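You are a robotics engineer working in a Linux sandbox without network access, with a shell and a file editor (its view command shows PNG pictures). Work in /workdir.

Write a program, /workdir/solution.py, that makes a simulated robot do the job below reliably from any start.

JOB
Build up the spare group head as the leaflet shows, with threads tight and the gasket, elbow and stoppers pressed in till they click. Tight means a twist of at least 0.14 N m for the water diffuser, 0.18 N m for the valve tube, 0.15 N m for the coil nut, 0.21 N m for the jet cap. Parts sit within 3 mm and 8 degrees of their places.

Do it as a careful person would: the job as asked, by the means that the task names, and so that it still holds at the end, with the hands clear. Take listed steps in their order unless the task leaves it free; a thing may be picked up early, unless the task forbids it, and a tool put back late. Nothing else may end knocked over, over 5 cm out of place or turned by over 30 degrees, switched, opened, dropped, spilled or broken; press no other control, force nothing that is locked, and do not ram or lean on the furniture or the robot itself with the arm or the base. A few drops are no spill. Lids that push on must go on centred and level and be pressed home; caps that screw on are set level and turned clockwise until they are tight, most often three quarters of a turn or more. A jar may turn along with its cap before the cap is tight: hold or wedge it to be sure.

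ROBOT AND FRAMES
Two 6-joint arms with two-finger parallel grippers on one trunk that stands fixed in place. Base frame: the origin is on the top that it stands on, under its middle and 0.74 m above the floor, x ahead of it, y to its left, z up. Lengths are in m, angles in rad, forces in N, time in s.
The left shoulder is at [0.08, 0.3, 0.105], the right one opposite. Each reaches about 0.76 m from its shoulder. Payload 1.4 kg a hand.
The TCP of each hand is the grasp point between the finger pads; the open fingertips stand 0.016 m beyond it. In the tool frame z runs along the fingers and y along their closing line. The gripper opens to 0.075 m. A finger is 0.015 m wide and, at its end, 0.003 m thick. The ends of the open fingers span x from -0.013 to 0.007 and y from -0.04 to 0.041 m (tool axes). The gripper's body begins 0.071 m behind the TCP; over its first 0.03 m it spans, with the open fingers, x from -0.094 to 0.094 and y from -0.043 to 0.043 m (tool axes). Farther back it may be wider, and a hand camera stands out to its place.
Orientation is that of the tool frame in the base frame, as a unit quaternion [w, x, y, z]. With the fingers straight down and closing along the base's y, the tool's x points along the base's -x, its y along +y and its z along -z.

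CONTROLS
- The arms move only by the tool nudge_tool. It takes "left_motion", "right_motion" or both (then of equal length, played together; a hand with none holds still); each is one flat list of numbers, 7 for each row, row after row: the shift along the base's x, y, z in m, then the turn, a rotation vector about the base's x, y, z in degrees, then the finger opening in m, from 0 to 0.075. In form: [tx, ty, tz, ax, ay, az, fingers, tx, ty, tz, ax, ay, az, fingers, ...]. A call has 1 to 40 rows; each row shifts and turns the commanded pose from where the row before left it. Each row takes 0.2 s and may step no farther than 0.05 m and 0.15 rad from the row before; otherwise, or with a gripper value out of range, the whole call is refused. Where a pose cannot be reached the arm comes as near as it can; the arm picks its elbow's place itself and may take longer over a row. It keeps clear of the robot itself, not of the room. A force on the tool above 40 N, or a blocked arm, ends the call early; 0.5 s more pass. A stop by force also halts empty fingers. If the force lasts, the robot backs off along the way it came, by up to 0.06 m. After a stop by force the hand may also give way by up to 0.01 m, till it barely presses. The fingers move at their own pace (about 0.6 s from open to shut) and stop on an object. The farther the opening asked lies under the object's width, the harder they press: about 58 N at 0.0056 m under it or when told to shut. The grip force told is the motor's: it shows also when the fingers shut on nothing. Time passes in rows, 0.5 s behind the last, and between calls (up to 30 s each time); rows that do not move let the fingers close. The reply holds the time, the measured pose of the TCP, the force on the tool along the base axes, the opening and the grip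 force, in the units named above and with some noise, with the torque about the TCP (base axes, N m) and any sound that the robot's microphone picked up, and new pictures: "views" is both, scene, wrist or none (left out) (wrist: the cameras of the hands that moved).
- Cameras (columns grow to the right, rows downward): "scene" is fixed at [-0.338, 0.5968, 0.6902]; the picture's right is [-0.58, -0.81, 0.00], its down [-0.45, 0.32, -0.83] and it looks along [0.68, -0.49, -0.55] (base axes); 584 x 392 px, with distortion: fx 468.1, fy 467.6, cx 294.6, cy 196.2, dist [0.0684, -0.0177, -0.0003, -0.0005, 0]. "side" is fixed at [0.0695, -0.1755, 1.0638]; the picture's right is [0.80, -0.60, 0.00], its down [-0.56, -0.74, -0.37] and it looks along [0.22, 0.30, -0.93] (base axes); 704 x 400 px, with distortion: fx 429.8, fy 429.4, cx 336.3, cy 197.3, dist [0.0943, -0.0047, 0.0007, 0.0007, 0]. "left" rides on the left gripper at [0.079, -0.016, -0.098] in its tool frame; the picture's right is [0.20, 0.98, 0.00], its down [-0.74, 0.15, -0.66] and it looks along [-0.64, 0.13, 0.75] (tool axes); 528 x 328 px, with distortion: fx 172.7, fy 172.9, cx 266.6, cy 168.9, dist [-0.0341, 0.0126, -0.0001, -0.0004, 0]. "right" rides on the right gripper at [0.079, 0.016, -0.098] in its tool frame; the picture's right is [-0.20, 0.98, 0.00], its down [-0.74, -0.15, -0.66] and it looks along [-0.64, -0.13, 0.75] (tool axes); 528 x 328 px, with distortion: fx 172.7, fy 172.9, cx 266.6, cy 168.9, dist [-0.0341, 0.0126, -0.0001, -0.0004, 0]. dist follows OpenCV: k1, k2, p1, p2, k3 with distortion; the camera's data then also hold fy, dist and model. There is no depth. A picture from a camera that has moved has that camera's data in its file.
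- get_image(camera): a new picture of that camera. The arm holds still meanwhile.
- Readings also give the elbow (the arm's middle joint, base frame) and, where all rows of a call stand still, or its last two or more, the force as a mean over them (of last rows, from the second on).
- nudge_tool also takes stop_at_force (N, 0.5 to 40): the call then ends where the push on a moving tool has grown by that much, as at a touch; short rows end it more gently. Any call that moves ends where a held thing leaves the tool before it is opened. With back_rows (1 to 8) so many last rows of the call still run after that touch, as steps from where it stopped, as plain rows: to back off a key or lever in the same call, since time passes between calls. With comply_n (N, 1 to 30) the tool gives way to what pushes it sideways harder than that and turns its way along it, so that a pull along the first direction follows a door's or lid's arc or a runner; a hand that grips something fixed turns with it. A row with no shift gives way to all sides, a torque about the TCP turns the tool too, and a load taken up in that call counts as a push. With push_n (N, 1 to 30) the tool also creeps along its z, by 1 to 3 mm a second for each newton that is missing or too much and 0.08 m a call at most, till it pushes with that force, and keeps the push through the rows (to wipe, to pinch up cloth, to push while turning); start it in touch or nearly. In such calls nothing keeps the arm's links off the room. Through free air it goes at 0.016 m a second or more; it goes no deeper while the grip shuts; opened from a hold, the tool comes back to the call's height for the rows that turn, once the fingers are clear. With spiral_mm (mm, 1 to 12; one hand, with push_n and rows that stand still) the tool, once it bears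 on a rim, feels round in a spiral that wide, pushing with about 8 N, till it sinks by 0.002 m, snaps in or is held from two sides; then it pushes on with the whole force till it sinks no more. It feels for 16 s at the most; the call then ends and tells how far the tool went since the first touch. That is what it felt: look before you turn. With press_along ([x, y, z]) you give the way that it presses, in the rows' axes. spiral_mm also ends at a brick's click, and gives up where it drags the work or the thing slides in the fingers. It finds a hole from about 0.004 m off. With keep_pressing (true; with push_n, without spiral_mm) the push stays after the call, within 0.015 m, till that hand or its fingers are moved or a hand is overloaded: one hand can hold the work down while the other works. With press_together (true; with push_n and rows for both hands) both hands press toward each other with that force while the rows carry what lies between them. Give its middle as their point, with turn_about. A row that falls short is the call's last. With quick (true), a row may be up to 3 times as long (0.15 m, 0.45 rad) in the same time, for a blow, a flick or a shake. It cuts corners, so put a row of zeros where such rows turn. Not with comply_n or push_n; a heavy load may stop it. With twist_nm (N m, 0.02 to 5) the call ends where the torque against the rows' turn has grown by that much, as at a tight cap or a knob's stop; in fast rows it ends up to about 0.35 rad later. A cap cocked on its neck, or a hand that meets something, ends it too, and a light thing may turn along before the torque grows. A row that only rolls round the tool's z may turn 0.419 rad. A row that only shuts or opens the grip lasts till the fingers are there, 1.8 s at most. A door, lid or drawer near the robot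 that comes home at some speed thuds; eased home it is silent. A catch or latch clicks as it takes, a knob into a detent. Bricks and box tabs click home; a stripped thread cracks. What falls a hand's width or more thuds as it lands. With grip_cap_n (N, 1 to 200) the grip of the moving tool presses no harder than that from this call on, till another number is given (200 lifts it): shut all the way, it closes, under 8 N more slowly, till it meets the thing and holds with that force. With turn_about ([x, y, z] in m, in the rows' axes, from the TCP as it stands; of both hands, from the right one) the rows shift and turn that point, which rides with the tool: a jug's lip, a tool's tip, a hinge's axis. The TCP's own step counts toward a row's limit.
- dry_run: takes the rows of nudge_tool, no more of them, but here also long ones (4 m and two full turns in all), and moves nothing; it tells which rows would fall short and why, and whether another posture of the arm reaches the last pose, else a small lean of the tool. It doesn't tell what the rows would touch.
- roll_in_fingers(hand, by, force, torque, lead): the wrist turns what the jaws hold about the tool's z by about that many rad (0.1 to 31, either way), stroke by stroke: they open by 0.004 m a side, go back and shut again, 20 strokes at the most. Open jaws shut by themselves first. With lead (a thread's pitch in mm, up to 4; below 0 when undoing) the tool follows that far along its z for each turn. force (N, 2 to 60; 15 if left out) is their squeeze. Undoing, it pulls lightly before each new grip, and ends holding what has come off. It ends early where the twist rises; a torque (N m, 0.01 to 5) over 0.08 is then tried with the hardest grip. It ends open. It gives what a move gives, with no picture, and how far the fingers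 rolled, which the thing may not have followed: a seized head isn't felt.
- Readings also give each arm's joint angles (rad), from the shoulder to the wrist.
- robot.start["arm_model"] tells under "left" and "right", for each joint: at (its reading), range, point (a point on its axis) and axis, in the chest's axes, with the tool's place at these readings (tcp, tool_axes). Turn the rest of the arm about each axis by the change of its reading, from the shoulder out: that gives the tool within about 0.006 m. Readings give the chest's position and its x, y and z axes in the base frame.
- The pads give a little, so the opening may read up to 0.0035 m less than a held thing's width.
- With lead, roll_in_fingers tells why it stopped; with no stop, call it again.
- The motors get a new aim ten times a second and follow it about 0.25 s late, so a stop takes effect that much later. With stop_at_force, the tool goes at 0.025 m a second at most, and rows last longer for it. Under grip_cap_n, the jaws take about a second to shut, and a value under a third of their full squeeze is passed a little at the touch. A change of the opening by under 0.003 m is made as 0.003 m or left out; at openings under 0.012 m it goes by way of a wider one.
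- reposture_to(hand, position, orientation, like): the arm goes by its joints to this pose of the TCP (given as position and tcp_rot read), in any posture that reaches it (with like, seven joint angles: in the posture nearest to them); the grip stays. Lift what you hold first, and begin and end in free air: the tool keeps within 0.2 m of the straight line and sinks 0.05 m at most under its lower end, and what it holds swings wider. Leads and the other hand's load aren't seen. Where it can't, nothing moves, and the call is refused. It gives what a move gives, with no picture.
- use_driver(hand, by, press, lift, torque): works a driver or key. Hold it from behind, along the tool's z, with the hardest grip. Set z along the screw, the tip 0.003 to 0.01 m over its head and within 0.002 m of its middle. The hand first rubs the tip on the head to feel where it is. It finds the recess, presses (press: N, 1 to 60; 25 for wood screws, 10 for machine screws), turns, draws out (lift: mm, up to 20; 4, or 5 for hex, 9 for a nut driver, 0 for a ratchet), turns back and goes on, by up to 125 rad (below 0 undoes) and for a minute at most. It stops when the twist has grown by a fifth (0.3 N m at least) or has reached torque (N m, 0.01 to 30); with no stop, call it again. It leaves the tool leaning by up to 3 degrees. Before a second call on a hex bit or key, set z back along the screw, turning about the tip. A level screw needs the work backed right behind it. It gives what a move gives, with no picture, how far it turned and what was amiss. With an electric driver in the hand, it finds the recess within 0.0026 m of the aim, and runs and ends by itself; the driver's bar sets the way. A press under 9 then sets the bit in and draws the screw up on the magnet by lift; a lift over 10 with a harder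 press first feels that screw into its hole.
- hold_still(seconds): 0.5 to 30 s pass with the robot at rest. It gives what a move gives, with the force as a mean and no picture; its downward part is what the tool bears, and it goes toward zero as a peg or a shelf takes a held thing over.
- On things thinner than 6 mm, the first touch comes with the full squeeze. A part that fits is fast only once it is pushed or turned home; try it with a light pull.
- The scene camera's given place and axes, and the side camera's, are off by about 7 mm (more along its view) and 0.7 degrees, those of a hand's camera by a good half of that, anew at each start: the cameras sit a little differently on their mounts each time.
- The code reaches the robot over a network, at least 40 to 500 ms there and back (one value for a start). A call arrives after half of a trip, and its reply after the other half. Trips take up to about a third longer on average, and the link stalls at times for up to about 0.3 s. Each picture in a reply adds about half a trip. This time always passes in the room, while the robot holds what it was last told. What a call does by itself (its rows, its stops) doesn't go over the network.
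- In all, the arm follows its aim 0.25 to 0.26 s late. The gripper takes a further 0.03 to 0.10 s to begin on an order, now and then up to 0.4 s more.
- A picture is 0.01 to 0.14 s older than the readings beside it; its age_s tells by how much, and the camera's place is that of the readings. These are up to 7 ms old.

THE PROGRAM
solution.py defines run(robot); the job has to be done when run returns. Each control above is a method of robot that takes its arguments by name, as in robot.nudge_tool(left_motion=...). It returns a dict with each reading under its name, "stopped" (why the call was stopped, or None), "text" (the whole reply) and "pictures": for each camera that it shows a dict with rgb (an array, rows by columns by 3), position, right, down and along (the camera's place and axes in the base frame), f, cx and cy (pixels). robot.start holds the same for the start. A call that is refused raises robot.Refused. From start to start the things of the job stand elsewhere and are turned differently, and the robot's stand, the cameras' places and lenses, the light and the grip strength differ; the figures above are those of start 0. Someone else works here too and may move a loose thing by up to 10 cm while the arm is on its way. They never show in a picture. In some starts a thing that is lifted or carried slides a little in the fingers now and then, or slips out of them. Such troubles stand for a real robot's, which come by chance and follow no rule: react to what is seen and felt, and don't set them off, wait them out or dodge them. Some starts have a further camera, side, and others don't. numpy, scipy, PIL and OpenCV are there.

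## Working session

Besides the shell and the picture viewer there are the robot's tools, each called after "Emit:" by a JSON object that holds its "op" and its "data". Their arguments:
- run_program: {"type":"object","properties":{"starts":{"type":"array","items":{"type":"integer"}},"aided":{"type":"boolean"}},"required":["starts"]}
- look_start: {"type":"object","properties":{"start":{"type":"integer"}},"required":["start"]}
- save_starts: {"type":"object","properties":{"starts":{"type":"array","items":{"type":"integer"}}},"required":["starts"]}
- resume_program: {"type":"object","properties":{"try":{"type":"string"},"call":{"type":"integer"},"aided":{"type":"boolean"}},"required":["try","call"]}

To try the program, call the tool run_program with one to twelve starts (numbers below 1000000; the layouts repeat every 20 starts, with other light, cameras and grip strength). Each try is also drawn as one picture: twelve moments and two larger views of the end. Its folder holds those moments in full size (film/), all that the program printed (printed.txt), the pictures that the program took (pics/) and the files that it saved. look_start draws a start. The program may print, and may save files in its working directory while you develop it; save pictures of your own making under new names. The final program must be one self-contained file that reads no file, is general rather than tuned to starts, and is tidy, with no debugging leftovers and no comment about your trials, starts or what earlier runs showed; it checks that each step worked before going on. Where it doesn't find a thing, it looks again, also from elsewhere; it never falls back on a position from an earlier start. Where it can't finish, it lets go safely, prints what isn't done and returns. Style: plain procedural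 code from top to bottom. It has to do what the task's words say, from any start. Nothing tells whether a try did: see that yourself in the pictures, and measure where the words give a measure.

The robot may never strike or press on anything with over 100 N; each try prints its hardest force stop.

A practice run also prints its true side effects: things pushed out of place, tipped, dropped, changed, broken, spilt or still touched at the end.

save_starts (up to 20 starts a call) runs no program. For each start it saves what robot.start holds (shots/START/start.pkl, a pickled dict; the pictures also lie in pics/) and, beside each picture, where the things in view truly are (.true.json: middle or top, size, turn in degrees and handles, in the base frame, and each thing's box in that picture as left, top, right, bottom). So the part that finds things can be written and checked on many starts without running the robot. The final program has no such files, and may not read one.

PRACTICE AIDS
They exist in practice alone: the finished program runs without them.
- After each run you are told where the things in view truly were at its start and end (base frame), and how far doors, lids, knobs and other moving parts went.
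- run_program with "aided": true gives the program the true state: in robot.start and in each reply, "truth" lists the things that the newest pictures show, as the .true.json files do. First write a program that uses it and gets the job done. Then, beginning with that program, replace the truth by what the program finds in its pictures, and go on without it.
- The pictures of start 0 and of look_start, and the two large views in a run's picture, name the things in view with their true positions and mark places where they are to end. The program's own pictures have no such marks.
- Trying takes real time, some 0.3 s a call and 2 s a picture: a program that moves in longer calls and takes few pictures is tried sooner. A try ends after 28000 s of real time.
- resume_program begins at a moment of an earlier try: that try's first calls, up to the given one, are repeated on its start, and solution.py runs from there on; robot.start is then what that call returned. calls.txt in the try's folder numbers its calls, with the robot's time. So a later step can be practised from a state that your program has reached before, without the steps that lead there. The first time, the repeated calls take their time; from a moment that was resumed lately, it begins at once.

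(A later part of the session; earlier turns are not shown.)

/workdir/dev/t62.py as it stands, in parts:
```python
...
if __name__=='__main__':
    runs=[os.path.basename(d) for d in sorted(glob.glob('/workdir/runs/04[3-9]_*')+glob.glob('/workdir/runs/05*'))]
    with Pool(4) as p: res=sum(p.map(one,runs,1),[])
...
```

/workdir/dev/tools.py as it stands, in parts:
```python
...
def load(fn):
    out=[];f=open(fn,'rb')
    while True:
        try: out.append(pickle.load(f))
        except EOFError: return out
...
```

```bash
cd /workdir; sed -i "s|runs=\[os.path.basename(d) for d in sorted(glob.glob('/workdir/runs/04\[3-9\]_\*')+glob.glob('/workdir/runs/05\*'))\]|runs=[os.path.basename(d) for d in sorted(glob.glob('/workdir/runs/04[0-9]_*')+glob.glob('/workdir/runs/05*')) if os.path.exists(d+'/notes.txt')]|; s/Pool(4)/Pool(2)/" dev/t62.py; time OMP_NUM_THREADS=1 python dev/t62.py
```

```text
drain elbow 045_start10 err 1.0 each [ 1  0 -1  9  4] peak [37. 33. 37. 38. 34.] cum [1 0 1 1 1]
drain elbow 045_start11 err 1.3 each [ 4  2  4 -1 -2] peak [48. 35. 42. 48. 43.] cum [4 4 4 2 1]
drain elbow 045_start12 err 1.1 each [-3  1  1 -1 -1] peak [34. 40. 37. 39. 32.] cum [-3  1  1  1  1]
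drain elbow 045_start13 err -1.1 each [  0 -16   1  -1   5] peak [38. 38. 24. 15. 18.] cum [ 0  0  0 -1 -1]
drain elbow 045_start14 err -1.1 each [-1 15 -1  5 -2] peak [54. 38. 34. 22. 16.] cum [-1 -1 -1 -1 -1]
drain elbow 045_start6 err -0.0 each [0 0 0 7 7] peak [49. 38. 43. 41. 26.] cum [0 0 0 0 0]
drain elbow 046_start35 err -0.1 each [-2 -3 16  1  1] peak [57. 30. 28. 30. 29.] cum [-2 -2 -2 -1  0]
drain elbow 046_start36 err 2.2 each [  0   3  -4 -16   3] peak [51. 35. 33. 22. 31.] cum [ 0 -1 -1 -1  2]
drain elbow 046_start38 err -0.4 each [ 0  0 -3 -2  0] peak [49. 32. 30. 27. 29.] cum [0 0 0 0 0]
drain elbow 046_start43 err -3.9 each [ -2 -16  -4  -4  -3] peak [54. 30. 23. 21. 24.] cum [-2 -3 -3 -3 -3]
drain elbow 049_start36 err 1.9 each [ 1  2 -2 -2  2] peak [59. 50. 35. 23. 32.] cum [1 1 0 0 2]
drain elbow 049_start39 err 0.1 each [-2  1  1  0  0] peak [49. 41. 39. 26. 25.] cum [-2  1  1  1  0]
drain elbow 049_start43 err -0.0 each [  0 -16  -3   3   1] peak [42. 28. 22. 15. 13.] cum [ 0  0 -1 -1  0]
drain elbow 049_start45 err -1.9 each [-2  0  0 -2 -3] peak [30. 36. 34. 39. 29.] cum [-2 -2 -2 -2 -2]
drain elbow 049_start49 err 1.1 each [-2  2  2 -1  1] peak [30. 35. 35. 29. 24.] cum [-2  1  2  1  1]
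drain elbow 052_start44 err 7.3 each [-4  1  0  8  8] peak [42. 44. 42. 48. 41.] cum [-4  1  0 -1  7]
drain elbow 052_start56 err -2.0 each [-2  1 -3 -4 -1] peak [58. 39. 33. 28. 39.] cum [-2  0  0 -2 -2]
drain elbow 052_start57 err -2.1 each [-2 -2 -2 -2 -2] peak [32. 45. 42. 51. 44.] cum [-2 -2 -2 -2 -2]
drain elbow 052_start59 err -0.0 each [ 0  2  2 -2 -2] peak [40. 43. 37. 20. 20.] cum [0 1 2 1 0]
drain elbow 052_start60 err -1.0 each [ -2 -14   2  -1  -1] peak [43. 47. 38. 30. 20.] cum [-2  3  3 -1 -1]
drain elbow 052_start62 err -0.8 each [-2 -2 -3  1 -1] peak [35. 28. 26. 40. 36.] cum [-2 -2 -2 -1 -1]
drain elbow 052_start63 err 0.3 each [0 2 2 0 1] peak [59. 37. 24. 22. 18.] cum [0 0 1 0 1]
solenoid coil 045_start10 err 0.6 each [0 1 1 0 1] peak [198. 161. 172. 149. 155.] cum [0 1 1 0 1]
solenoid coil 045_start11 err -0.1 each [-1  0  0 -3 -1] peak [212. 180. 182. 183. 180.] cum [-1  0  0  0  0]
solenoid coil 045_start12 err -0.1 each [ 0  1  1 -1  0] peak [208. 172. 175. 156. 159.] cum [0 0 1 0 0]
solenoid coil 045_start13 err -1.1 each [ 0 -2 -2 -1 -1] peak [218. 180. 181. 186. 181.] cum [ 0 -1 -1 -1 -1]
solenoid coil 045_start14 err -0.1 each [0 0 0 0 0] peak [233. 190. 176. 199. 197.] cum [0 0 0 0 0]
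solenoid coil 045_start6 err 0.5 each [0 0 0 0 0] peak [226. 178. 186. 159. 159.] cum [0 0 0 0 0]
solenoid coil 046_start35 err 1.1 each [1 1 1 1 0] peak [206. 163. 151. 141. 138.] cum [1 1 1 1 1]
solenoid coil 046_start36 err -0.9 each [ 0 -1 -1 -1 -1] peak [215. 199. 198. 170. 169.] cum [ 0  0  0  0 -1]
solenoid coil 046_start38 err -1.8 each [ 0 -2 -2 -2 -2] peak [205. 174. 159. 167. 171.] cum [ 0 -1 -1 -2 -2]
solenoid coil 046_start43 err 0.2 each [0 0 0 0 0] peak [216. 173. 171. 178. 172.] cum [0 0 0 0 0]
solenoid coil 049_start36 err -1.0 each [ 0 -1 -1 -1 -1] peak [233. 200. 199. 171. 175.] cum [ 0  0  0 -1 -1]
solenoid coil 049_start39 err -1.4 each [ 0 -2 -1 -2 -1] peak [202.  82.  41.  52. 197.] cum [ 0 -1 -1 -1 -1]
solenoid coil 049_start42 err 0.2 each [0 0 1 0 0] peak [208. 169. 173. 148. 140.] cum [0 0 0 0 0]
solenoid coil 049_start43 err 0.5 each [1 1 1 1 1] peak [222. 179. 173. 191. 188.] cum [1 1 1 1 1]
solenoid coil 049_start45 err 0.6 each [0 0 0 0 0] peak [228. 171. 185. 161. 158.] cum [0 0 0 0 0]
solenoid coil 049_start49 err 0.5 each [0 1 1 1 1] peak [218. 167. 179. 165. 165.] cum [0 0 0 0 0]
solenoid coil 052_start44 err 0.3 each [0 0 0 0 0] peak [232. 187. 184. 159. 177.] cum [0 0 0 0 0]
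solenoid coil 052_start56 err 0.1 each [ 2 -2 -2  0  0] peak [212. 191. 188. 171. 158.] cum [2 0 0 0 0]
solenoid coil 052_start57 err 1.1 each [0 1 1 1 1] peak [249. 175. 181. 164. 163.] cum [0 0 0 1 1]
solenoid coil 052_start59 err 0.3 each [0 1 1 1 1] peak [209. 170. 173. 177. 176.] cum [0 0 1 1 1]
solenoid coil 052_start60 err -0.3 each [-2  0 -1 -1 -1] peak [223. 184. 163. 193. 194.] cum [-2  0  0  0 -1]
solenoid coil 052_start62 err -0.2 each [ 1 -1 -1 -1 -1] peak [194. 175. 175. 128. 129.] cum [ 1  0  0  0 -1]
solenoid coil 052_start63 err 0.9 each [1 1 1 1 1] peak [227. 178. 189. 206. 208.] cum [1 1 1 1 1]
real	0m15.020s
user	0m28.001s
sys	0m1.012s
```

```bash
cd /workdir; cat > /tmp/a.py <<'E'
import pickle,numpy as np
res=[r for r in pickle.load(open('/tmp/yawc.pkl','rb')) if r[0]=='drain elbow']
y=np.arange(-16,17)
for w in ([1,1,1,1,1],[1,1,1,.5,.5],[1,1,1,.25,.25],[1,1,1,0,0],[2,1,1,.5,.5],[2,1,1,1,1],[3,1,1,1,1]):
  for clip in (99,8):
    for T in (0.01,3,6):
        e=[]
        for _,run,err,c in res:
            c=np.maximum(c-c.max(1,keepdims=True),-clip);s=np.array(w)@c;p=np.exp((s-s.max())/T);e.append(p@y/p.sum())
        e=np.array(e);print(w,clip,T,'mean %.2f sd %.2f max %.1f'%(e.mean(),e.std(),np.abs(e).max()))
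E
python /tmp/a.py
```

```text
[1, 1, 1, 1, 1] 99 0.01 mean 0.13 sd 1.98 max 7.0
[1, 1, 1, 1, 1] 99 3 mean 0.06 sd 1.60 max 5.3
[1, 1, 1, 1, 1] 99 6 mean 0.08 sd 1.34 max 4.5
[1, 1, 1, 1, 1] 8 0.01 mean -0.19 sd 1.30 max 3.0
[1, 1, 1, 1, 1] 8 3 mean 0.13 sd 1.16 max 2.9
[1, 1, 1, 1, 1] 8 6 mean 0.33 sd 1.08 max 2.5
[1, 1, 1, 0.5, 0.5] 99 0.01 mean -0.32 sd 1.33 max 3.0
[1, 1, 1, 0.5, 0.5] 99 3 mean -0.12 sd 1.16 max 2.9
[1, 1, 1, 0.5, 0.5] 99 6 mean -0.05 sd 1.08 max 2.4
[1, 1, 1, 0.5, 0.5] 8 0.01 mean -0.23 sd 1.54 max 4.0
[1, 1, 1, 0.5, 0.5] 8 3 mean 0.00 sd 1.08 max 3.2
[1, 1, 1, 0.5, 0.5] 8 6 mean 0.13 sd 0.97 max 2.3
[1, 1, 1, 0.25, 0.25] 99 0.01 mean -0.10 sd 1.46 max 3.0
[1, 1, 1, 0.25, 0.25] 99 3 mean -0.15 sd 1.24 max 3.1
[1, 1, 1, 0.25, 0.25] 99 6 mean -0.13 sd 1.10 max 3.0
[1, 1, 1, 0.25, 0.25] 8 0.01 mean -0.06 sd 1.57 max 4.0
[1, 1, 1, 0.25, 0.25] 8 3 mean -0.06 sd 1.18 max 3.5
[1, 1, 1, 0.25, 0.25] 8 6 mean 0.02 sd 0.98 max 2.6
[1, 1, 1, 0, 0] 99 0.01 mean 0.05 sd 1.72 max 4.0
[1, 1, 1, 0, 0] 99 3 mean -0.14 sd 1.41 max 3.7
[1, 1, 1, 0, 0] 99 6 mean -0.23 sd 1.20 max 3.4
[1, 1, 1, 0, 0] 8 0.01 mean -0.18 sd 1.64 max 4.0
[1, 1, 1, 0, 0] 8 3 mean -0.16 sd 1.37 max 3.7
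[1, 1, 1, 0, 0] 8 6 mean -0.12 sd 1.04 max 2.7
[2, 1, 1, 0.5, 0.5] 99 0.01 mean -0.32 sd 1.33 max 3.0
[2, 1, 1, 0.5, 0.5] 99 3 mean -0.21 sd 1.18 max 2.9
[2, 1, 1, 0.5, 0.5] 99 6 mean -0.16 sd 1.12 max 2.9
[2, 1, 1, 0.5, 0.5] 8 0.01 mean -0.28 sd 1.46 max 4.0
[2, 1, 1, 0.5, 0.5] 8 3 mean -0.19 sd 1.25 max 3.7
[2, 1, 1, 0.5, 0.5] 8 6 mean -0.06 sd 1.01 max 3.2
[2, 1, 1, 1, 1] 99 0.01 mean -0.23 sd 1.38 max 3.0
[2, 1, 1, 1, 1] 99 3 mean -0.11 sd 1.23 max 2.8
[2, 1, 1, 1, 1] 99 6 mean -0.09 sd 1.18 max 2.7
[2, 1, 1, 1, 1] 8 0.01 mean -0.14 sd 1.58 max 4.0
[2, 1, 1, 1, 1] 8 3 mean -0.15 sd 1.21 max 3.1
[2, 1, 1, 1, 1] 8 6 mean 0.03 sd 0.98 max 2.6
[3, 1, 1, 1, 1] 99 0.01 mean -0.41 sd 1.19 max 3.0
[3, 1, 1, 1, 1] 99 3 mean -0.24 sd 1.11 max 2.6
[3, 1, 1, 1, 1] 99 6 mean -0.18 sd 1.10 max 2.6
[3, 1, 1, 1, 1] 8 0.01 mean -0.32 sd 1.43 max 4.0
[3, 1, 1, 1, 1] 8 3 mean -0.24 sd 1.29 max 3.7
[3, 1, 1, 1, 1] 8 6 mean -0.15 sd 1.11 max 3.3
```

```bash
cd /workdir/runs; awk "/STEP red/{f=1;print;next} /^STEP/{f=0} f" 052_start63/notes.txt | grep -vE "  low [0-9]|^   obs|^    end" | cut -c1-200; echo;  awk "/STEP jet cap/{f=1;print;next} /^STEP/{f=0} f" 052_start57/notes.txt | grep -vE "^   obs|^    end" | head -40 | cut -c1-200
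```

```text
STEP red stopper 741 clock 1424.6 23:45:31
 plan 741 right cost 0.0 lean 0 direct
  pick m0.63 n52 err [-8.  -2.3  0.3] yaw -177 tilt 0.0/0
  gripped 751 15.2 58.2 [ 0.3 -0.3 -0. ]
  low m0.46 n32 err [-8.3 -2.6  0.2] yaw -177 tilt 0.3/0
  held [0. 0.]:0.41 m0.41 n32 err [-7.8 -3.1 -0.2] yaw -178 tilt 0.1/0
  held [-0.5 -0. ]:0.27 m0.23 n32 err [-7.9  0.4  1. ] yaw -177 tilt 0.2/1
  held [-0.5 -0. ]:0.41 m0.40 n32 err [-7.5 -0.4  0.7] yaw -178 tilt 0.3/1
  over 756 <108.6 31.1 z46-66 y107 t1>
  held up 760 [-0.7 -0.1  1.2] lag 7.2 <108.6 31.1 z38-58 y107 t1>
  push 761 [0.3 0.2 1.1] [-0.7  1.6  8.6] <108.6 31.1 z38-58 y108 t1>
  push 762 [ 0.1 -0.2  0.8] [-0.8  1.3 11.3] <108.6 31.1 z38-58 y108 t1>
  push 763 [-0.8 -0.2  0.2] [-0.3 -1.9 10.5] <108.6 31.1 z38-58 y108 t1>
  push 764 [ 0.3 -0.2  0.3] [ 0.2 -0.2 14.2] <108.6 31.1 z38-58 y107 t1>
  push 765 [ 0.2 -0.  -0.1] [-0.7 -0.4 15.8] <108.6 31.1 z38-58 y108 t1>
  push 766 [-0.1 -0.  -0.6] [-0.4  0.  19.1] <108.6 31.1 z38-58 y108 t1>
  #767 nudge_tool: heard: snap
  push 767 [-0.1  0.3 -1.7] [-0.5  0.1 20.8] <109.6 31.4 z37-57 y108 t1>
  open 769 8.0 <109.6 31.4 z37-57 y108 t0>
DONE red stopper <109.6 31.4 z37-57 y108 t0>
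STEP red stopper 769 clock 1477.3 23:46:47
 plan 769 right cost 56.6 lean 146 [ 158.71 -178.17   15.28]
  pick m0.43 n87 err [ 126.  -434.9  -36.6] yaw 89 tilt 179.9/0
  feel m0.38 n95 err [ 124.9 -434.   -35.9] yaw 89 tilt 179.9/0
  gripped 781 15.6 57.8 [-0.1 -0.8  1.1]
  low m0.32 n52 err [ 125.5 -434.   -35.9] yaw 89 tilt 179.9/0
  held [0.5 0. ]:0.34 m0.32 n51 err [ 125.1 -434.6   -6.1] yaw 89 tilt 179.4/0
  held [ 0. -5.]:0.36 m0.27 n51 err [  25.1 -195.7   -2.3] yaw 116 tilt 112.6/0
  open 791 20.0 <109.6 31.4 z37-57 y108 t0>
  candidate [ 160. -184.    9.] 0.69 <109.6 31.4 z37-57 y108 t0>
  found red stopper [ 150. -181.    9.] tilt 90 merit 0.69
 plan 795 left cost 33.5 lean 50 direct
  pick m0.49 n60 err [  19.4 -199.   -36.3] yaw -106 tilt 90.0/0
  feel m0.37 n64 err [  13.3 -197.7  -35.3] yaw -106 tilt 90.0/0
  feel m0.24 n59 err [  16.9 -199.6  -34.6] yaw -106 tilt 90.0/0
  feel m0.30 n58 err [  14.4 -197.9  -34.5] yaw -106 tilt 90.0/0
  gripped 824 15.2 58.2 [-2.3 -3.   0.1]
  low m0.24 n20 err [  13.5 -200.5  -34.4] yaw -106 tilt 90.0/0
  held [-1.5 -0. ]:0.29 m0.28 n20 err [  14.5 -202.5   -3.1] yaw -106 tilt 89.7/0
  #826 nudge_tool: left hand out of reach, approached as far as the arm can: row 9 (row 9: the arm would meet the other arm; short by 0.004 m and 0.105 rad)
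TROUBLE 826 the left arm fell short <109.6 31.4 z37-57 y108 t0>
  #828 nudge_tool: left hand out of reach, approached as far as the arm can: row 1 (row 1: the arm would meet the other arm; short by 0.008 m and 0.0 rad)
  #830 nudge_tool: left hand out of reach, approached as far as the arm can: row 1 (row 1: the arm would meet the other arm; short by 0.008 m and 0.0 rad)
  #832 nudge_tool: left hand out of reach, approached as far as the arm can: row 1 (row 1: the arm would meet the other arm; short by 0.008 m and 0.0 rad)
  #833 nudge_tool: left hand out of reach, approached as far as the arm can: row 1 (row 1: the arm would meet the other arm; short by 0.002 m and 0.105 rad)
TROUBLE 833 the left arm fell short <109.6 31.4 z37-57 y108 t0>
  #835 nudge_tool: left hand out of reach, approached as far as the arm can: row 1 (row 1: the arm would meet the other arm; short by 0.009 m and 0.0 rad)
  #837 nudge_tool: left hand out of reach, approached as far as the arm can: row 1 (row 1: the arm would meet the other arm; short by 0.008 m and 0.0 rad)
  #839 nudge_tool: left hand out of reach, approached as far as the arm can: row 1 (row 1: the arm would meet the other arm; short by 0.008 m and 0.0 rad)
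  held [0. 0.]:0.28 m0.28 n20 err [  24.  -220.4   -4.9] yaw -171 tilt 89.8/0
  open 849 20.0 <109.6 31.4 z37-57 y108 t0>
  candidate [ 169. -218.    9.] 0.66 <109.6 31.4 z37-57 y108 t0>
  found red stopper [ 166. -209.    9.] tilt 90 merit 0.66
 plan 854 left cost 29.9 lean 50 direct
  pick m0.54 n58 err [  36.3 -229.5  -38.2] yaw -162 tilt 90.0/0
  feel m0.46 n64 err [  34.1 -223.9  -36.8] yaw -162 tilt 90.0/0
  feel m0.21 n67 err [  28.  -211.9  -29. ] yaw -160 tilt 90.0/0
  feel m0.43 n56 err [  34.8 -224.   -36.2] yaw -160 tilt 90.0/0
  gripped 884 0.0 42.5 [-9.  16.  -1.3]
TROUBLE 884 the fingers missed the red stopper <109.6 31.4 z37-57 y108 t0>
  candidate [ 165. -206.   20.] 0.81 <109.6 31.4 z37-57 y108 t0>
  found red stopper [ 165. -206.   10.] tilt 180 merit 0.81
 plan 891 left cost 56.4 lean 140 [279.64 166.97  15.28]
  pick m0.25 n86 err [  37.2 -227.9  -36.4] yaw 89 tilt 179.9/0
  feel m0.15 n97 err [  36.1 -226.1  -34.8] yaw 89 tilt 179.9/0
  gripped 904 15.4 58.4 [ 0.4 -1.3  0.4]
  low m0.12 n41 err [  37.4 -227.6  -35. ] yaw 89 tilt 179.9/0
  shut [-2.5 -0. ]:0.28 m0.19 n40 err [  37.  -226.7   -9.6] yaw 89 tilt 179.4/0
  held [-1.5 -0. ]:0.24 m0.19 n40 err [  37.  -226.7   -9.6] yaw 89 tilt 179.4/0
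  held [  0.  -11.5]:0.15 m0.10 n40 err [148.7 154.1   0.1] yaw 93 tilt 112.5/0
  open 916 20.0 <109.6 31.4 z37-57 y108 t0>
  candidate [274. 182.   8.] 0.68 <109.6 31.4 z37-57 y108 t0>
  found red stopper [268. 190.   8.] tilt 90 merit 0.68
 plan 920 left cost 45.7 lean 100 [308.03 119.03   8.09]
  pick m0.41 n55 err [140.8 168.7 -40.2] yaw -148 tilt 90.1/0
  gripped 929 15.6 57.8 [-0.6 -0.  -0.4]
  low m0.38 n33 err [140.4 168.3 -40.5] yaw -148 tilt 90.2/0
  held [-0.5 -0. ]:0.35 m0.35 n33 err [140.5 168.1 -10. ] yaw -148 tilt 90.0/0
  held [0. 0.]:0.35 m0.35 n33 err [173.1 104.6  -5.2] yaw -127 tilt 90.7/0
  open 943 19.8 <109.6 31.4 z37-57 y108 t0>
  candidate [301. 128.  20.] 0.75 <109.6 31.4 z37-57 y108 t0>
  found red stopper [301. 128.  10.] tilt 180 merit 0.75
 plan 947 left cost 57.4 lean 140 [279.64 166.97  15.28]
  pick m0.17 n85 err [175.3 105.7 -37.8] yaw 89 tilt 180.0/0
  feel m0.14 n97 err [169.8 108.6 -35.6] yaw 89 tilt 180.0/0
  gripped 959 17.4 58.6 [ 4.6 -4.2  0.9]
  low m0.06 n55 err [174.4 103.5 -35.6] yaw 89 tilt 179.9/0
  shut [4.5 0. ]:0.08 m0.08 n55 err [173.5 104.1  -7.2] yaw 89 tilt 179.4/0
  held [-1. -0.]:0.08 m0.08 n55 err [173.5 104.1  -7.2] yaw 89 tilt 179.4/0
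  held [0. 0.]:0.11 m0.11 n39 err [149.2 153.9  -0.3] yaw 37 tilt 113.2/0
  open 970 20.0 <109.6 31.4 z37-57 y108 t0>
  candidate [272. 181.   8.] 0.71 <109.6 31.4 z37-57 y108 t0>
  found red stopper [266. 190.   8.] tilt 90 merit 0.71
 plan 974 right cost 43.6 lean 100 [308.05  94.07   8.39]
  pick m0.39 n83 err [138.2 167.4 -38.1] yaw -148 tilt 90.0/0
  feel m0.19 n104 err [139.1 158.4 -25.8] yaw -155 tilt 90.0/0
  gripped 984 0.0 41.5 [-0.1  1.2 11.3]
TROUBLE 984 the fingers missed the red stopper <109.6 31.4 z37-57 y108 t0>
  candidate [273. 182.   8.] 0.68 <109.6 31.4 z37-57 y108 t0>
  found red stopper [267. 190.   8.] tilt 90 merit 0.68
 plan 991 right cost 43.3 lean 100 [307.83  93.78   8.44]
  pick m0.38 n83 err [139.3 167.9 -38.7] yaw -150 tilt 90.0/0
  feel m0.47 n99 err [138.5 168.7 -38.6] yaw -148 tilt 90.0/0
  gripped 1005 15.6 57.9 [ 0.4  0.5 -2. ]
  low m0.36 n58 err [138.8 168.5 -38.6] yaw -148 tilt 90.1/0
  held [0. 0.]:0.35 m0.35 n58 err [138.8 168.7  -7. ] yaw -148 tilt 89.9/0
  held [0. 0.]:0.35 m0.35 n58 err [173.   79.7  -2.5] yaw -130 tilt 90.3/0
  open 1016 20.0 <109.6 31.4 z37-57 y108 t0>
  candidate [310.  96.   7.] 0.69 <109.6 31.4 z37-57 y108 t0>
  found red stopper [302. 102.   7.] tilt 90 merit 0.69
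 plan 1021 left cost 29.8 lean 50 direct
  pick m0.61 n57 err [176.9  80.1 -39.5] yaw -128 tilt 90.1/0
  feel m0.45 n64 err [170.5  83.2 -38.8] yaw -128 tilt 90.1/0
  feel m0.46 n62 err [170.2  82.6 -37.3] yaw -127 tilt 90.1/0
  gripped 1041 15.2 57.9 [-2.9 -2.8 -0.7]
  low m0.17 n21 err [168.9  80.9 -37.3] yaw -127 tilt 90.1/0
  shut [5. 0.]:0.29 m0.09 n21 err [166.7  82.9  -7.5] yaw -127 tilt 89.6/0
  held [2.5 0. ]:0.34 m0.26 n22 err [170.7  79.9  -7.5] yaw -127 tilt 89.6/0
  held [1. 0.]:0.27 m0.17 n22 err [11.3 61.8 24.9] yaw -68 tilt 0.5/0
  held [ 0.  -3.5]:0.25 m0.16 n22 err [10.2 62.6 14.1] yaw -68 tilt 1.3/0
  over 1049 <109.6 31.4 z37-57 y108 t0>
  held up 1054 [ 0.4 -0.2 11.2] lag 12.3 <109.6 31.4 z37-57 y108 t0>
  held up 1055 [-4.5 -1.8 10.9] lag 11.9 <109.6 31.4 z37-57 y108 t0>
  held up 1056 [-6.5 -2.4 10.7] lag 11.7 <109.6 31.4 z37-57 y108 t0>
  held up 1057 [-5.1 -2.2  6.8] lag 7.8 <109.6 31.4 z37-57 y108 t0>
  held up 1058 [-5.2 -2.2  6.8] lag 7.8 <109.6 31.4 z37-57 y108 t0>
  held up 1059 [-5.4 -2.3  6.9] lag 7.9 <109.6 31.4 z37-57 y108 t0>
  held up 1060 [-5.6 -2.1  6.8] lag 7.8 <109.6 31.4 z37-57 y108 t0>
  held up 1061 [-6. -2.  7.] lag 8.0 <109.6 31.4 z37-57 y108 t0>
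  held up 1062 [-6.3 -2.2  6.8] lag 7.8 <109.6 31.4 z37-57 y108 t0>
  held up 1063 [-6.4 -1.9  6.6] lag 7.6 <109.6 31.4 z37-57 y108 t0>
  held up 1064 [-3.8  0.6  4.3] lag 5.3 <109.6 31.4 z37-57 y108 t0>
  push 1065 [ 0.9 -0.4  3.5] [ 2.4  3.3 10.1] <109.6 31.4 z37-57 y108 t0>
  push 1066 [ 1.  -0.7  3.1] [ 5.7  2.6 11.9] <109.6 31.4 z37-57 y108 t0>
  push 1067 [ 0.3 -0.7  1.9] [ 6.7  4.5 14.4] <109.6 31.4 z37-57 y108 t0>
  push 1068 [-0.1 -1.   1.4] [ 8.3  6.  16.6] <109.6 31.4 z37-57 y108 t0>
  push 1069 [-0.2 -0.9  1.4] [ 8.   5.4 18.2] <109.6 31.4 z37-57 y108 t0>
  push 1070 [-0.2 -1.1  1. ] [10.   6.5 19.9] <109.6 31.4 z37-57 y108 t0>
  push 1071 [-0.5 -0.9  0.6] [11.5  6.5 21.8] <109.6 31.4 z37-57 y108 t0>
  push 1072 [-0.3 -1.1  0.1] [12.9  7.3 25.2] <109.6 31.4 z37-57 y108 t0>
  push 1073 [-1.8 -0.5 -0.6] [11.8  8.2 24.3] <109.6 31.4 z37-57 y108 t0>
  push 1074 [-2.2 -1.1 -1.1] [12.6  7.6 24.9] <109.6 31.4 z37-57 y108 t0>
  push 1075 [-2.4 -1.2 -1.6] [14.8  8.2 27.7] <109.6 31.4 z37-57 y108 t0>
  push 1076 [-3.3 -1.2 -2.5] [14.4 11.3 30.2] <109.6 31.4 z37-57 y108 t0>
  #1077 nudge_tool: stopped in row 3 (left hand): the force on the tool passed its limit at 41 N (the readings are from after the stop); the commanded pose is now the measured one
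TROUBLE 1077 stopped in row 3 (left hand): the force on the tool passed its limit at 41 N (the readings are from after the stop); the commanded pose is now the measured one <109.6 31.4 z37-57 y108 t0>
  held [1.5 0. ]:0.13 m0.05 n22 err [11.6 62.5 23.1] yaw -68 tilt 0.4/0
  held [1.5 0. ]:0.12 m0.07 n22 err [11.9 62.1 15.5] yaw -69 tilt 0.5/0
  over 1086 <109.6 31.4 z37-57 y108 t0>
  held up 1090 [-0.4 -0.4  2.5] lag 8.5 <109.6 31.4 z37-57 y108 t0>
  push 1091 [-0.1 -0.1  2.1] [2.  1.6 5.9] <109.6 31.4 z37-57 y108 t0>
  push 1092 [-0.2 -0.2  1.5] [3.  1.3 6.9] <109.6 31.4 z37-57 y108 t0>
  push 1093 [-0.4 -0.3  1. ] [4.6 2.2 9.1] <109.6 31.4 z37-57 y108 t0>
  push 1094 [-0.6 -0.7  0.1] [ 4.4  3.6 11.2] <109.6 31.4 z37-57 y108 t0>
  push 1095 [-0.4 -0.7 -0.2] [ 4.5  3.7 12.8] <109.6 31.4 z37-57 y108 t0>
  push 1096 [-0.7 -1.  -0.6] [ 5.   4.2 14.4] <109.6 31.4 z37-57 y108 t0>
  push 1097 [-1.2 -1.4 -1.3] [ 7.2  4.5 16.5] <109.6 31.4 z37-57 y108 t0>
  push 1098 [-2.2 -1.9 -1.7] [ 6.5  4.5 17.8] <109.6 31.4 z37-57 y108 t0>
  push 1099 [-2.1 -2.  -2. ] [ 7.6  6.5 18.7] <109.6 31.4 z37-57 y108 t0>
  push 1100 [-2.1 -1.8 -2.5] [ 9.6  8.9 22.5] <109.6 31.4 z37-57 y108 t0>
  push 1101 [-2.8 -1.5 -2.8] [10.8  6.9 23.9] <109.6 31.4 z37-57 y108 t0>
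  push 1102 [-3.3 -1.3 -3.4] [12.4 10.1 25. ] <109.6 31.4 z37-57 y108 t0>
  push 1103 [-3.4 -1.3 -3.8] [12.6 10.2 27.4] <109.6 31.4 z37-57 y108 t0>
  push 1104 [-3.3 -1.6 -4.4] [12.7 10.7 28.3] <109.6 31.4 z37-57 y108 t0>
  push 1105 [-4.  -1.3 -4.7] [14.8 13.1 30.6] <109.6 31.4 z37-57 y108 t0>
  #1106 nudge_tool: stopped in row 3 (left hand): the force on the tool passed its limit at 42 N (the readings are from after the stop); the commanded pose is now the measured one
TROUBLE 1106 stopped in row 3 (left hand): the force on the tool passed its limit at 42 N (the readings are from after the stop); the commanded pose is now the measured one <109.6 31.4 z37-57 y108 t0>
  held [ 0.  -2.5]:0.08 m0.06 n22 err [173.2  80.9  -5.6] yaw -130 tilt 90.7/0
  open 1117 20.0 <109.6 31.4 z37-57 y108 t0>
  candidate [305.  99.  19.] 0.88 <109.6 31.4 z37-57 y108 t0>
  found red stopper [305.  99.   9.] tilt 180 merit 0.88
 plan 1121 left cost 59.8 lean 140 [254.64 166.97  15.28]
  pick m0.38 n84 err [178.6  76.5 -37.2] yaw 89 tilt 179.9/0
  feel m0.27 n97 err [174.1  80.2 -35.5] yaw 89 tilt 179.9/0
  feel m0.30 n93 err [173.7  80.8 -35.1] yaw 89 tilt 179.9/0
  gripped 1141 15.2 58.0 [-0.5  0.7 -0.5]
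  low m0.21 n38 err [173.9  80.7 -34.9] yaw 89 tilt 179.9/0
  held [1.5 0. ]:0.22 m0.19 n38 err [174.   80.   -2.7] yaw 89 tilt 179.8/0
  held [ 0.  -3.5]:0.33 m0.25 n38 err [122.6 155.3  -3. ] yaw 46 tilt 113.2/0
  open 1150 20.0 <109.6 31.4 z37-57 y108 t0>
  candidate [249. 161.   8.] 0.66 <109.6 31.4 z37-57 y108 t0>
  found red stopper [244. 169.   8.] tilt 90 merit 0.66
 plan 1154 left cost 34.1 lean 55 direct
  pick m0.58 n60 err [118.2 147.5 -39.5] yaw -153 tilt 90.0/0
  feel m0.44 n65 err [114.9 151.3 -37. ] yaw -153 tilt 90.0/0
  feel m0.47 n63 err [115.5 152.4 -36.9] yaw -152 tilt 90.0/0
  gripped 1172 15.2 58.0 [-0.9  3.1  0.1]
  low m0.25 n20 err [116.4 152.8 -37. ] yaw -152 tilt 90.1/0
  held [1.5 0. ]:0.32 m0.29 n20 err [116.9 152.8  -4.2] yaw -152 tilt 90.0/0
  held [-1. -0.]:0.24 m0.23 n20 err [11.  62.  24.6] yaw -79 tilt 0.3/0
  held [-1. -0.]:0.30 m0.22 n20 err [10.1 62.8 12.5] yaw -78 tilt 0.7/0
  over 1180 <109.6 31.4 z37-57 y108 t0>
  held up 1186 [-0.6 -0.  10.2] lag 5.6 <109.6 31.4 z37-57 y108 t0>
  held up 1187 [-1.2 -0.6 10.1] lag 5.5 <109.6 31.4 z37-57 y108 t0>
  held up 1190 [ 0.9 -0.2  4. ] lag 7.4 <109.6 31.4 z37-57 y108 t0>
  held up 1191 [ 0.5 -0.1  3.8] lag 7.2 <109.6 31.4 z37-57 y108 t0>
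  push 1192 [ 0.4 -0.2  3.2] [4.7 5.1 9.9] <109.6 31.4 z37-57 y108 t0>
  push 1193 [ 0.5 -0.4  2.7] [ 7.3  3.9 12.4] <109.6 31.4 z37-57 y108 t0>
  push 1194 [ 0.2 -0.6  2.5] [ 5.7  3.9 13.3] <109.6 31.4 z37-57 y108 t0>
  push 1195 [ 0.2 -0.7  2.2] [ 8.1  5.  16.2] <109.6 31.4 z37-57 y108 t0>
  push 1196 [ 0.1 -0.5  1.5] [ 7.4  4.5 16.6] <109.6 31.4 z37-57 y108 t0>
  push 1197 [ 0.  -0.6  1.1] [ 9.6  5.1 18.8] <109.6 31.4 z37-57 y108 t0>
  push 1198 [ 0.2 -0.5  0.2] [ 9.3  5.3 19.5] <109.6 31.4 z37-57 y108 t0>
  #1199 nudge_tool: heard: snap
  push 1199 [ 0.6 -0.1 -1. ] [11.8  6.9 20.7] <109.6 31.4 z37-57 y108 t0>
  open 1201 8.0 <109.6 31.4 z37-57 y108 t0>
DONE red stopper <109.6 31.4 z37-57 y108 t0>
END 1202 2505.1 []

STEP jet cap 307 clock 560.0 23:19:48
 plan 307 right cost 1.3 lean 0 direct
  pick m0.37 n108 err [-18.4 -18.4  -0.9] yaw 119 tilt 0.1/0
  gripped 317 27.9 36.3 [ 0.3 -0.4 -0.3]
  low m0.36 n79 err [-18.9 -17.   -1.1] yaw 117 tilt 0.3/0
  held [ 0. -2.]:0.39 m0.32 n79 err [-18.8 -16.9   1.3] yaw 117 tilt 0.8/2
  #319 nudge_tool: stopped in row 3 (right hand): the held thing left the tool; the commanded pose is now the measured one
TROUBLE 319 stopped in row 3 (right hand): the held thing left the tool; the commanded pose is now the measured one <129.0 -480.0 z0-26 y-85 t0>
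  candidate [ 336. -503.    0.] 0.51 <129.0 -480.0 z0-26 y-85 t0>
  candidate [ 336. -503.    0.] 0.50 <129.0 -480.0 z0-26 y-85 t0>
  candidate [ 325. -496.   14.] 0.37 <129.0 -480.0 z0-26 y-85 t0>
  candidate [ 336. -503.    0.] 0.52 <129.0 -480.0 z0-26 y-85 t0>
  candidate [ 336. -503.    0.] 0.54 <129.0 -480.0 z0-26 y-85 t0>
  candidate [ 336. -502.    1.] 0.53 <129.0 -480.0 z0-26 y-85 t0>
  candidate [ 336. -503.    0.] 0.54 <129.0 -480.0 z0-26 y-85 t0>
  candidate [ 329. -488.   15.] 0.29 <129.0 -480.0 z0-26 y-85 t0>
  candidate [ 140. -729.   15.] 0.25 <129.0 -480.0 z0-26 y-85 t0>
  found jet cap [ 336. -503.   13.] tilt 0 merit 0.54
 plan 369 right cost 1.6 lean 0 direct
  pick m0.39 n109 err [-18.5 -17.3  -0.3] yaw 57 tilt 0.1/0
  gripped 379 28.2 36.2 [-0.6 -0.1  0.1]
  low m0.39 n79 err [-19.4 -17.7  -0.3] yaw 58 tilt 0.3/0
  held [ 0. -0.]:0.46 m0.46 n79 err [-18.6 -17.9  -0.6] yaw 58 tilt 0.8/1
  held [0.5 0. ]:0.43 m0.41 n79 err [  5.9 -12.2   1.3] yaw 58 tilt 0.4/2
  held [0.5 0. ]:0.39 m0.39 n79 err [  6.  -12.6   1.7] yaw 58 tilt 0.6/1
  over 387 <64.0 0.0 z71-98 y80 t2>
  low 388 [ 0.2 -0.6 17.6] lag -0.3 [ 0.5  0.9 -0.3] <64.0 0.0 z67-94 y80 t2>
  low 389 [ 1.   0.7 15.6] lag 1.7 [-1.6 -1.8 -1.6] <65.0 2.0 z65-93 y80 t2>
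  low 390 [ 0.8  0.1 11.1] lag 1.2 [-1.6 -2.5 -1.8] <64.0 1.0 z61-88 y80 t1>
  low 391 [0.7 0.2 6.8] lag 0.9 [ 0.9  1.6 -0.8] <65.0 1.0 z56-83 y80 t2>
  low 392 [-2.5 -0.3  5.7] lag 3.7 [0.  0.8 2. ] <61.0 -1.0 z55-83 y79 t4>
  low 393 [-2.5 -0.6  5.5] lag 7.6 [ 0.3 -0.3  2.3] <61.0 -1.0 z55-83 y79 t3>
  held up 393 [-2.5 -0.6  2.5] lag 7.6 <61.0 -1.0 z55-83 y79 t3>
  open 395 8.1 <-10.0 -140.0 z0-32 y177 t166>
TROUBLE 400 the fingers missed the jet cap <-6.0 -136.0 z0-26 y-176 t180>
  hue [0.]
  inspect [0. 0. 0. 0. 0. 0. 0. 0. 0. 0. 0. 0. 0. 0.] <-6.0 -136.0 z0-26 y-176 t180>
  hue [0.37]
  insp 2 m0.09 n0 err [ 75.3 124.9  52.4] yaw 174 tilt 0.0/180
  insp 2 m0.09 n0 err [ 75.3 124.9  52.4] yaw 174 tilt 0.0/180
```

```bash
cd /workdir/runs; for d in 049_* 052_*; do for p in "water diffuser" "jet cap" "valve tube" "coil nut"; do echo "$d $p: $(awk "/STEP $p/{f=1;next} /^STEP/{f=0} f" $d/notes.txt | grep -E "held up|  open" | head -5 | sed 's/held up [0-9]*//; s/open [0-9]*/open/' | tr '\n' '|' | tr -s ' ' | cut -c1-260)"; done; done | sort -k2,3
```

```text
049_start36 coil nut:  [-1.2 0.1 -0.1] lag 7.0 <8.6 0.4 z107-117 y167 t0>| open <8.6 0.4 z107-117 y167 t0>|
049_start37 coil nut: 
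049_start39 coil nut:  [ 0.1 -0.2 1.7] lag 6.0 <8.9 -0.1 z107-117 y128 t0>| open <8.9 -0.1 z107-117 y128 t0>|
049_start42 coil nut: 
049_start43 coil nut:  [-0.1 0. -0.2] lag 6.3 <8.2 0.4 z107-117 y148 t0>| open <8.2 0.4 z107-117 y148 t0>|
049_start45 coil nut:  [0.8 0.3 0.9] lag 5.2 <7.3 0.2 z107-117 y-62 t0>| open <7.3 0.2 z107-117 y-62 t0>|
049_start49 coil nut:  [ 1. -0.7 0.3] lag 7.5 <7.6 -0.1 z107-117 y-85 t0>| open <7.6 -0.1 z107-117 y-85 t0>|
052_start44 coil nut:  [ 0.5 -0.1 0.3] lag 6.1 <8.2 -0.3 z107-117 y-82 t0>| open 7.9 <8.2 -0.3 z107-117 y-82 t0>|
052_start47 coil nut: 
052_start56 coil nut:  [-0. 0.3 0.1] lag 7.6 <7.8 -0.1 z107-117 y169 t0>| open 8.0 <7.8 -0.1 z107-117 y169 t0>|
052_start57 coil nut:  [0.5 0.2 0. ] lag 6.9 <8.0 0.0 z107-117 y-45 t0>| open 8.1 <8.0 0.0 z107-117 y-45 t0>|
052_start59 coil nut:  [-0.2 0.1 -0.3] lag 6.9 <8.1 0.2 z107-117 y139 t0>| open 7.9 <8.1 0.2 z107-117 y139 t0>|
052_start60 coil nut:  [ 1.1 -1.6 0.9] lag 5.2 <8.2 -0.3 z107-117 y89 t0>| open 7.9 <8.2 -0.3 z107-117 y89 t0>|
052_start62 coil nut:  [ 0.3 -0.1 0.9] lag 5.2 <8.5 -0.8 z107-117 y-132 t0>| open 8.1 <8.5 -0.8 z107-117 y-132 t0>|
052_start63 coil nut:  [-0.2 0.3 0.2] lag 7.0 <8.2 0.4 z107-117 y147 t0>| open 8.0 <8.2 0.4 z107-117 y147 t0>|
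049_start36 jet cap:  [-0.7 -0.6 1.2] lag 6.3 <64.2 0.7 z54-80 y79 t0>| open <63.4 0.1 z54-80 y79 t0>|
049_start37 jet cap: 
049_start39 jet cap:  [ 0.9 -0.2 3. ] lag 6.3 <64.4 0.3 z54-80 y-47 t0>| [ 0.2 -0. 3.1] lag 6.3 <64.4 0.3 z54-80 y-47 t0>| [ 0.4 -0.2 3. ] lag 6.2 <64.4 0.3 z54-80 y-47 t0>| open <64.4 0.3 z54-80 y-47 t0>|
049_start42 jet cap:  [-0.4 -0.7 0.9] lag 6.0 <64.3 -0.4 z54-80 y-172 t0>| open <64.3 -0.4 z54-80 y-172 t0>|
049_start43 jet cap:  [-0.8 -1.8 1.4] lag 6.4 <64.3 1.9 z55-82 y-2 t2>| open <64.0 2.8 z54-81 y-2 t2>|
049_start45 jet cap:  [-0. 0.5 0. ] lag 5.1 <64.0 0.5 z54-80 y-140 t0>| open <64.0 0.5 z54-80 y-140 t0>|
049_start49 jet cap:  [-0.2 0.1 0.6] lag 5.4 <63.2 -0.8 z54-80 y-20 t0>| open <63.2 -0.8 z54-80 y-20 t0>|
052_start44 jet cap:  [ 1.4 -0.4 1.4] lag 6.6 <64.6 0.2 z54-81 y-51 t0>| open 8.0 <64.6 0.2 z54-80 y-51 t0>|
052_start47 jet cap: 
052_start56 jet cap:  [0.1 0. 2.7] lag 6.2 <64.7 -0.4 z54-84 y79 t5>| open 8.0 <64.0 0.4 z54-80 y81 t0>|
052_start57 jet cap:  [-2.5 -0.6 2.5] lag 7.6 <61.0 -1.0 z55-83 y79 t3>| open 8.1 <-10.0 -140.0 z0-32 y177 t166>| open 20.1 <-27.0 -127.0 z0-29 y156 t90>| [ 0.2 -0.1 9.5] lag 5.2 <63.0 1.0 z64-91 y49 t1>| [ 0.7 -0.8 -0.1] lag 6.7 <64.0 0.0 z54-80 y51 t0>|
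052_start59 jet cap:  [ 0.8 -1.4 1.9] lag 6.9 <64.1 0.0 z54-81 y-40 t0>| open 7.9 <64.1 0.0 z54-80 y-41 t0>|
052_start60 jet cap:  [-0.2 -0.5 1.7] lag 6.8 <64.6 0.2 z54-80 y-132 t0>| open 8.3 <64.6 0.2 z54-80 y-132 t0>|
052_start62 jet cap:  [-0.4 -0.4 0.7] lag 7.8 <64.3 -0.4 z54-80 y-170 t0>| open 8.1 <64.3 -0.4 z54-80 y-170 t0>|
052_start63 jet cap:  [ 0.5 1.3 16. ] lag 5.1 <64.5 -2.2 z70-96 y-1 t1>| [0.3 0.1 0.5] lag 5.4 <63.9 -0.3 z54-80 y-1 t0>| open 8.0 <63.9 -0.3 z54-80 y-1 t0>|
049_start36 valve tube:  [ 0.2 -0.4 1.5] lag 5.3 <8.6 0.4 z55-124 y134 t0>| open <8.6 0.4 z55-124 y134 t0>|
049_start37 valve tube: 
049_start39 valve tube:  [0.3 0.3 2.6] lag 6.3 <8.9 -0.1 z55-124 y120 t0>| open <8.9 -0.1 z55-124 y120 t0>|
049_start42 valve tube:  [-0.1 -0. 0.7] lag 8.3 <8.2 0.1 z55-124 y-146 t0>| open <8.2 0.1 z55-124 y-146 t0>|
049_start43 valve tube:  [-0.8 0.5 1.9] lag 8.2 <8.2 0.4 z55-124 y97 t0>| open <8.2 0.4 z55-124 y97 t0>|
049_start45 valve tube:  [ 0.8 -1. 0.6] lag 6.5 <7.3 0.2 z55-124 y-85 t0>| open <7.3 0.2 z55-124 y-85 t0>|
049_start49 valve tube:  [-0.5 -0.3 0.5] lag 7.9 <7.6 -0.1 z55-124 y152 t0>| open <7.6 -0.1 z55-124 y152 t0>|
052_start44 valve tube:  [1.4 0.4 0.8] lag 8.3 <8.2 -0.3 z55-124 y152 t0>| open 8.0 <8.2 -0.3 z55-124 y152 t0>|
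052_start47 valve tube: 
052_start56 valve tube:  [0.8 0. 2.1] lag 5.8 <7.8 -0.1 z55-124 y141 t0>| open 8.0 <7.8 -0.1 z55-124 y141 t0>|
052_start57 valve tube:  [ 0.5 -0.1 1.1] lag 8.8 <8.0 0.0 z55-124 y-89 t0>| open 7.8 <8.0 0.0 z55-124 y-89 t0>|
052_start59 valve tube:  [-0. -0.7 1.7] lag 5.4 <8.1 0.2 z55-124 y144 t0>| open 7.9 <8.1 0.2 z55-124 y144 t0>|
052_start60 valve tube:  [-0. -0.3 1.4] lag 5.2 <8.2 -0.3 z55-124 y-37 t0>| open 7.9 <8.2 -0.3 z55-124 y-37 t0>|
052_start62 valve tube:  [0.2 0.2 1.5] lag 5.2 <8.5 -0.8 z55-124 y-150 t0>| open 7.8 <8.5 -0.8 z55-124 y-150 t0>|
052_start63 valve tube:  [-0.7 -0.5 2.2] lag 6.0 <8.2 0.4 z55-124 y112 t0>| open 8.0 <8.2 0.4 z55-124 y112 t0>|
049_start36 water diffuser:  [-0.2 -0.6 0.6] lag 5.1 <-71.8 -0.3 z48-59 y91 t0>| open <-71.8 -0.3 z48-59 y91 t0>|
049_start37 water diffuser:  [ 0.8 -1.5 7.5] lag 5.9 <-70.0 -3.0 z54-66 y-151 t1>| [-0. -0.3 1.4] lag 8.0 <-72.0 0.0 z48-60 y-148 t0>| open <-72.0 0.0 z48-59 y-149 t0>|
049_start39 water diffuser:  [ 0. -0.7 1. ] lag 5.7 <-72.7 0.6 z48-60 y72 t0>| open <-72.7 0.6 z48-59 y72 t0>|
049_start42 water diffuser:  [-0.1 -0.3 -0.1] lag 5.2 <-71.3 -0.5 z48-59 y123 t0>| open <-71.3 -0.5 z48-59 y123 t0>|
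049_start43 water diffuser:  [ 0.9 -1. 8.7] lag 5.1 <-72.4 0.9 z57-69 y70 t1>| [ 0.2 -0.8 -0.1] lag 7.0 <-72.4 0.9 z48-60 y71 t0>| open <-72.4 0.9 z48-59 y70 t0>|
049_start45 water diffuser:  [ 0.7 -1.7 7. ] lag 5.6 <-73.0 -3.4 z54-66 y-169 t0>| [-0.1 0.2 1.2] lag 7.8 <-72.3 -0.5 z48-60 y-166 t0>| open <-72.3 -0.5 z48-59 y-165 t0>|
049_start49 water diffuser:  [ 0. -0. 0.1] lag 6.0 <-72.1 0.4 z48-59 y-172 t0>| open <-72.5 -0.6 z48-59 y-172 t0>|
052_start44 water diffuser:  [ 0. -0.2 0.9] lag 7.5 <-71.8 -0.2 z48-59 y-162 t0>| open 8.0 <-71.8 -0.2 z48-59 y-162 t0>|
052_start47 water diffuser:  [ 0.3 -0.7 -0.5] lag 6.5 <-71.7 -0.0 z48-59 y-10 t0>| open 8.0 <-71.7 -0.0 z48-59 y-10 t0>|
052_start56 water diffuser:  [ 0. -0.6 -0.1] lag 6.5 <-71.8 -0.3 z48-60 y94 t0>| open 8.0 <-71.8 -0.3 z48-59 y93 t0>|
052_start57 water diffuser:  [ 0.2 -0.1 1.2] lag 7.8 <-72.0 -1.0 z48-60 y-150 t0>| open 7.8 <-72.0 -1.0 z48-59 y-150 t0>|
052_start59 water diffuser:  [ 0.4 -0.1 0.2] lag 6.6 <-72.7 0.6 z48-59 y72 t0>| open 8.0 <-72.7 0.6 z48-59 y72 t0>|
052_start60 water diffuser:  [0.2 0.2 0.3] lag 6.4 <-71.8 -0.2 z48-59 y-30 t0>| open 7.9 <-71.8 -0.2 z48-59 y-30 t0>|
052_start62 water diffuser:  [ 0.5 -0.4 7.1] lag 5.7 <-73.9 -2.2 z54-66 y-177 t0>| [-0.2 -0.7 7.1] lag 5.7 <-73.0 -2.0 z54-66 y-177 t0>| [-1.1 0.7 1. ] lag 7.6 <-71.3 -0.5 z48-60 y-176 t0>| open 8.1 <-71.3 -0.5 z48-59 y-176 t0>|
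052_start63 water diffuser:  [0.4 0.2 3.3] lag 5.9 <-71.2 0.2 z51-63 y71 t1>| [ 0.5 -0.5 0.3] lag 6.7 <-72.4 0.9 z48-60 y73 t0>| open 8.0 <-72.4 0.9 z48-59 y72 t0>|
```

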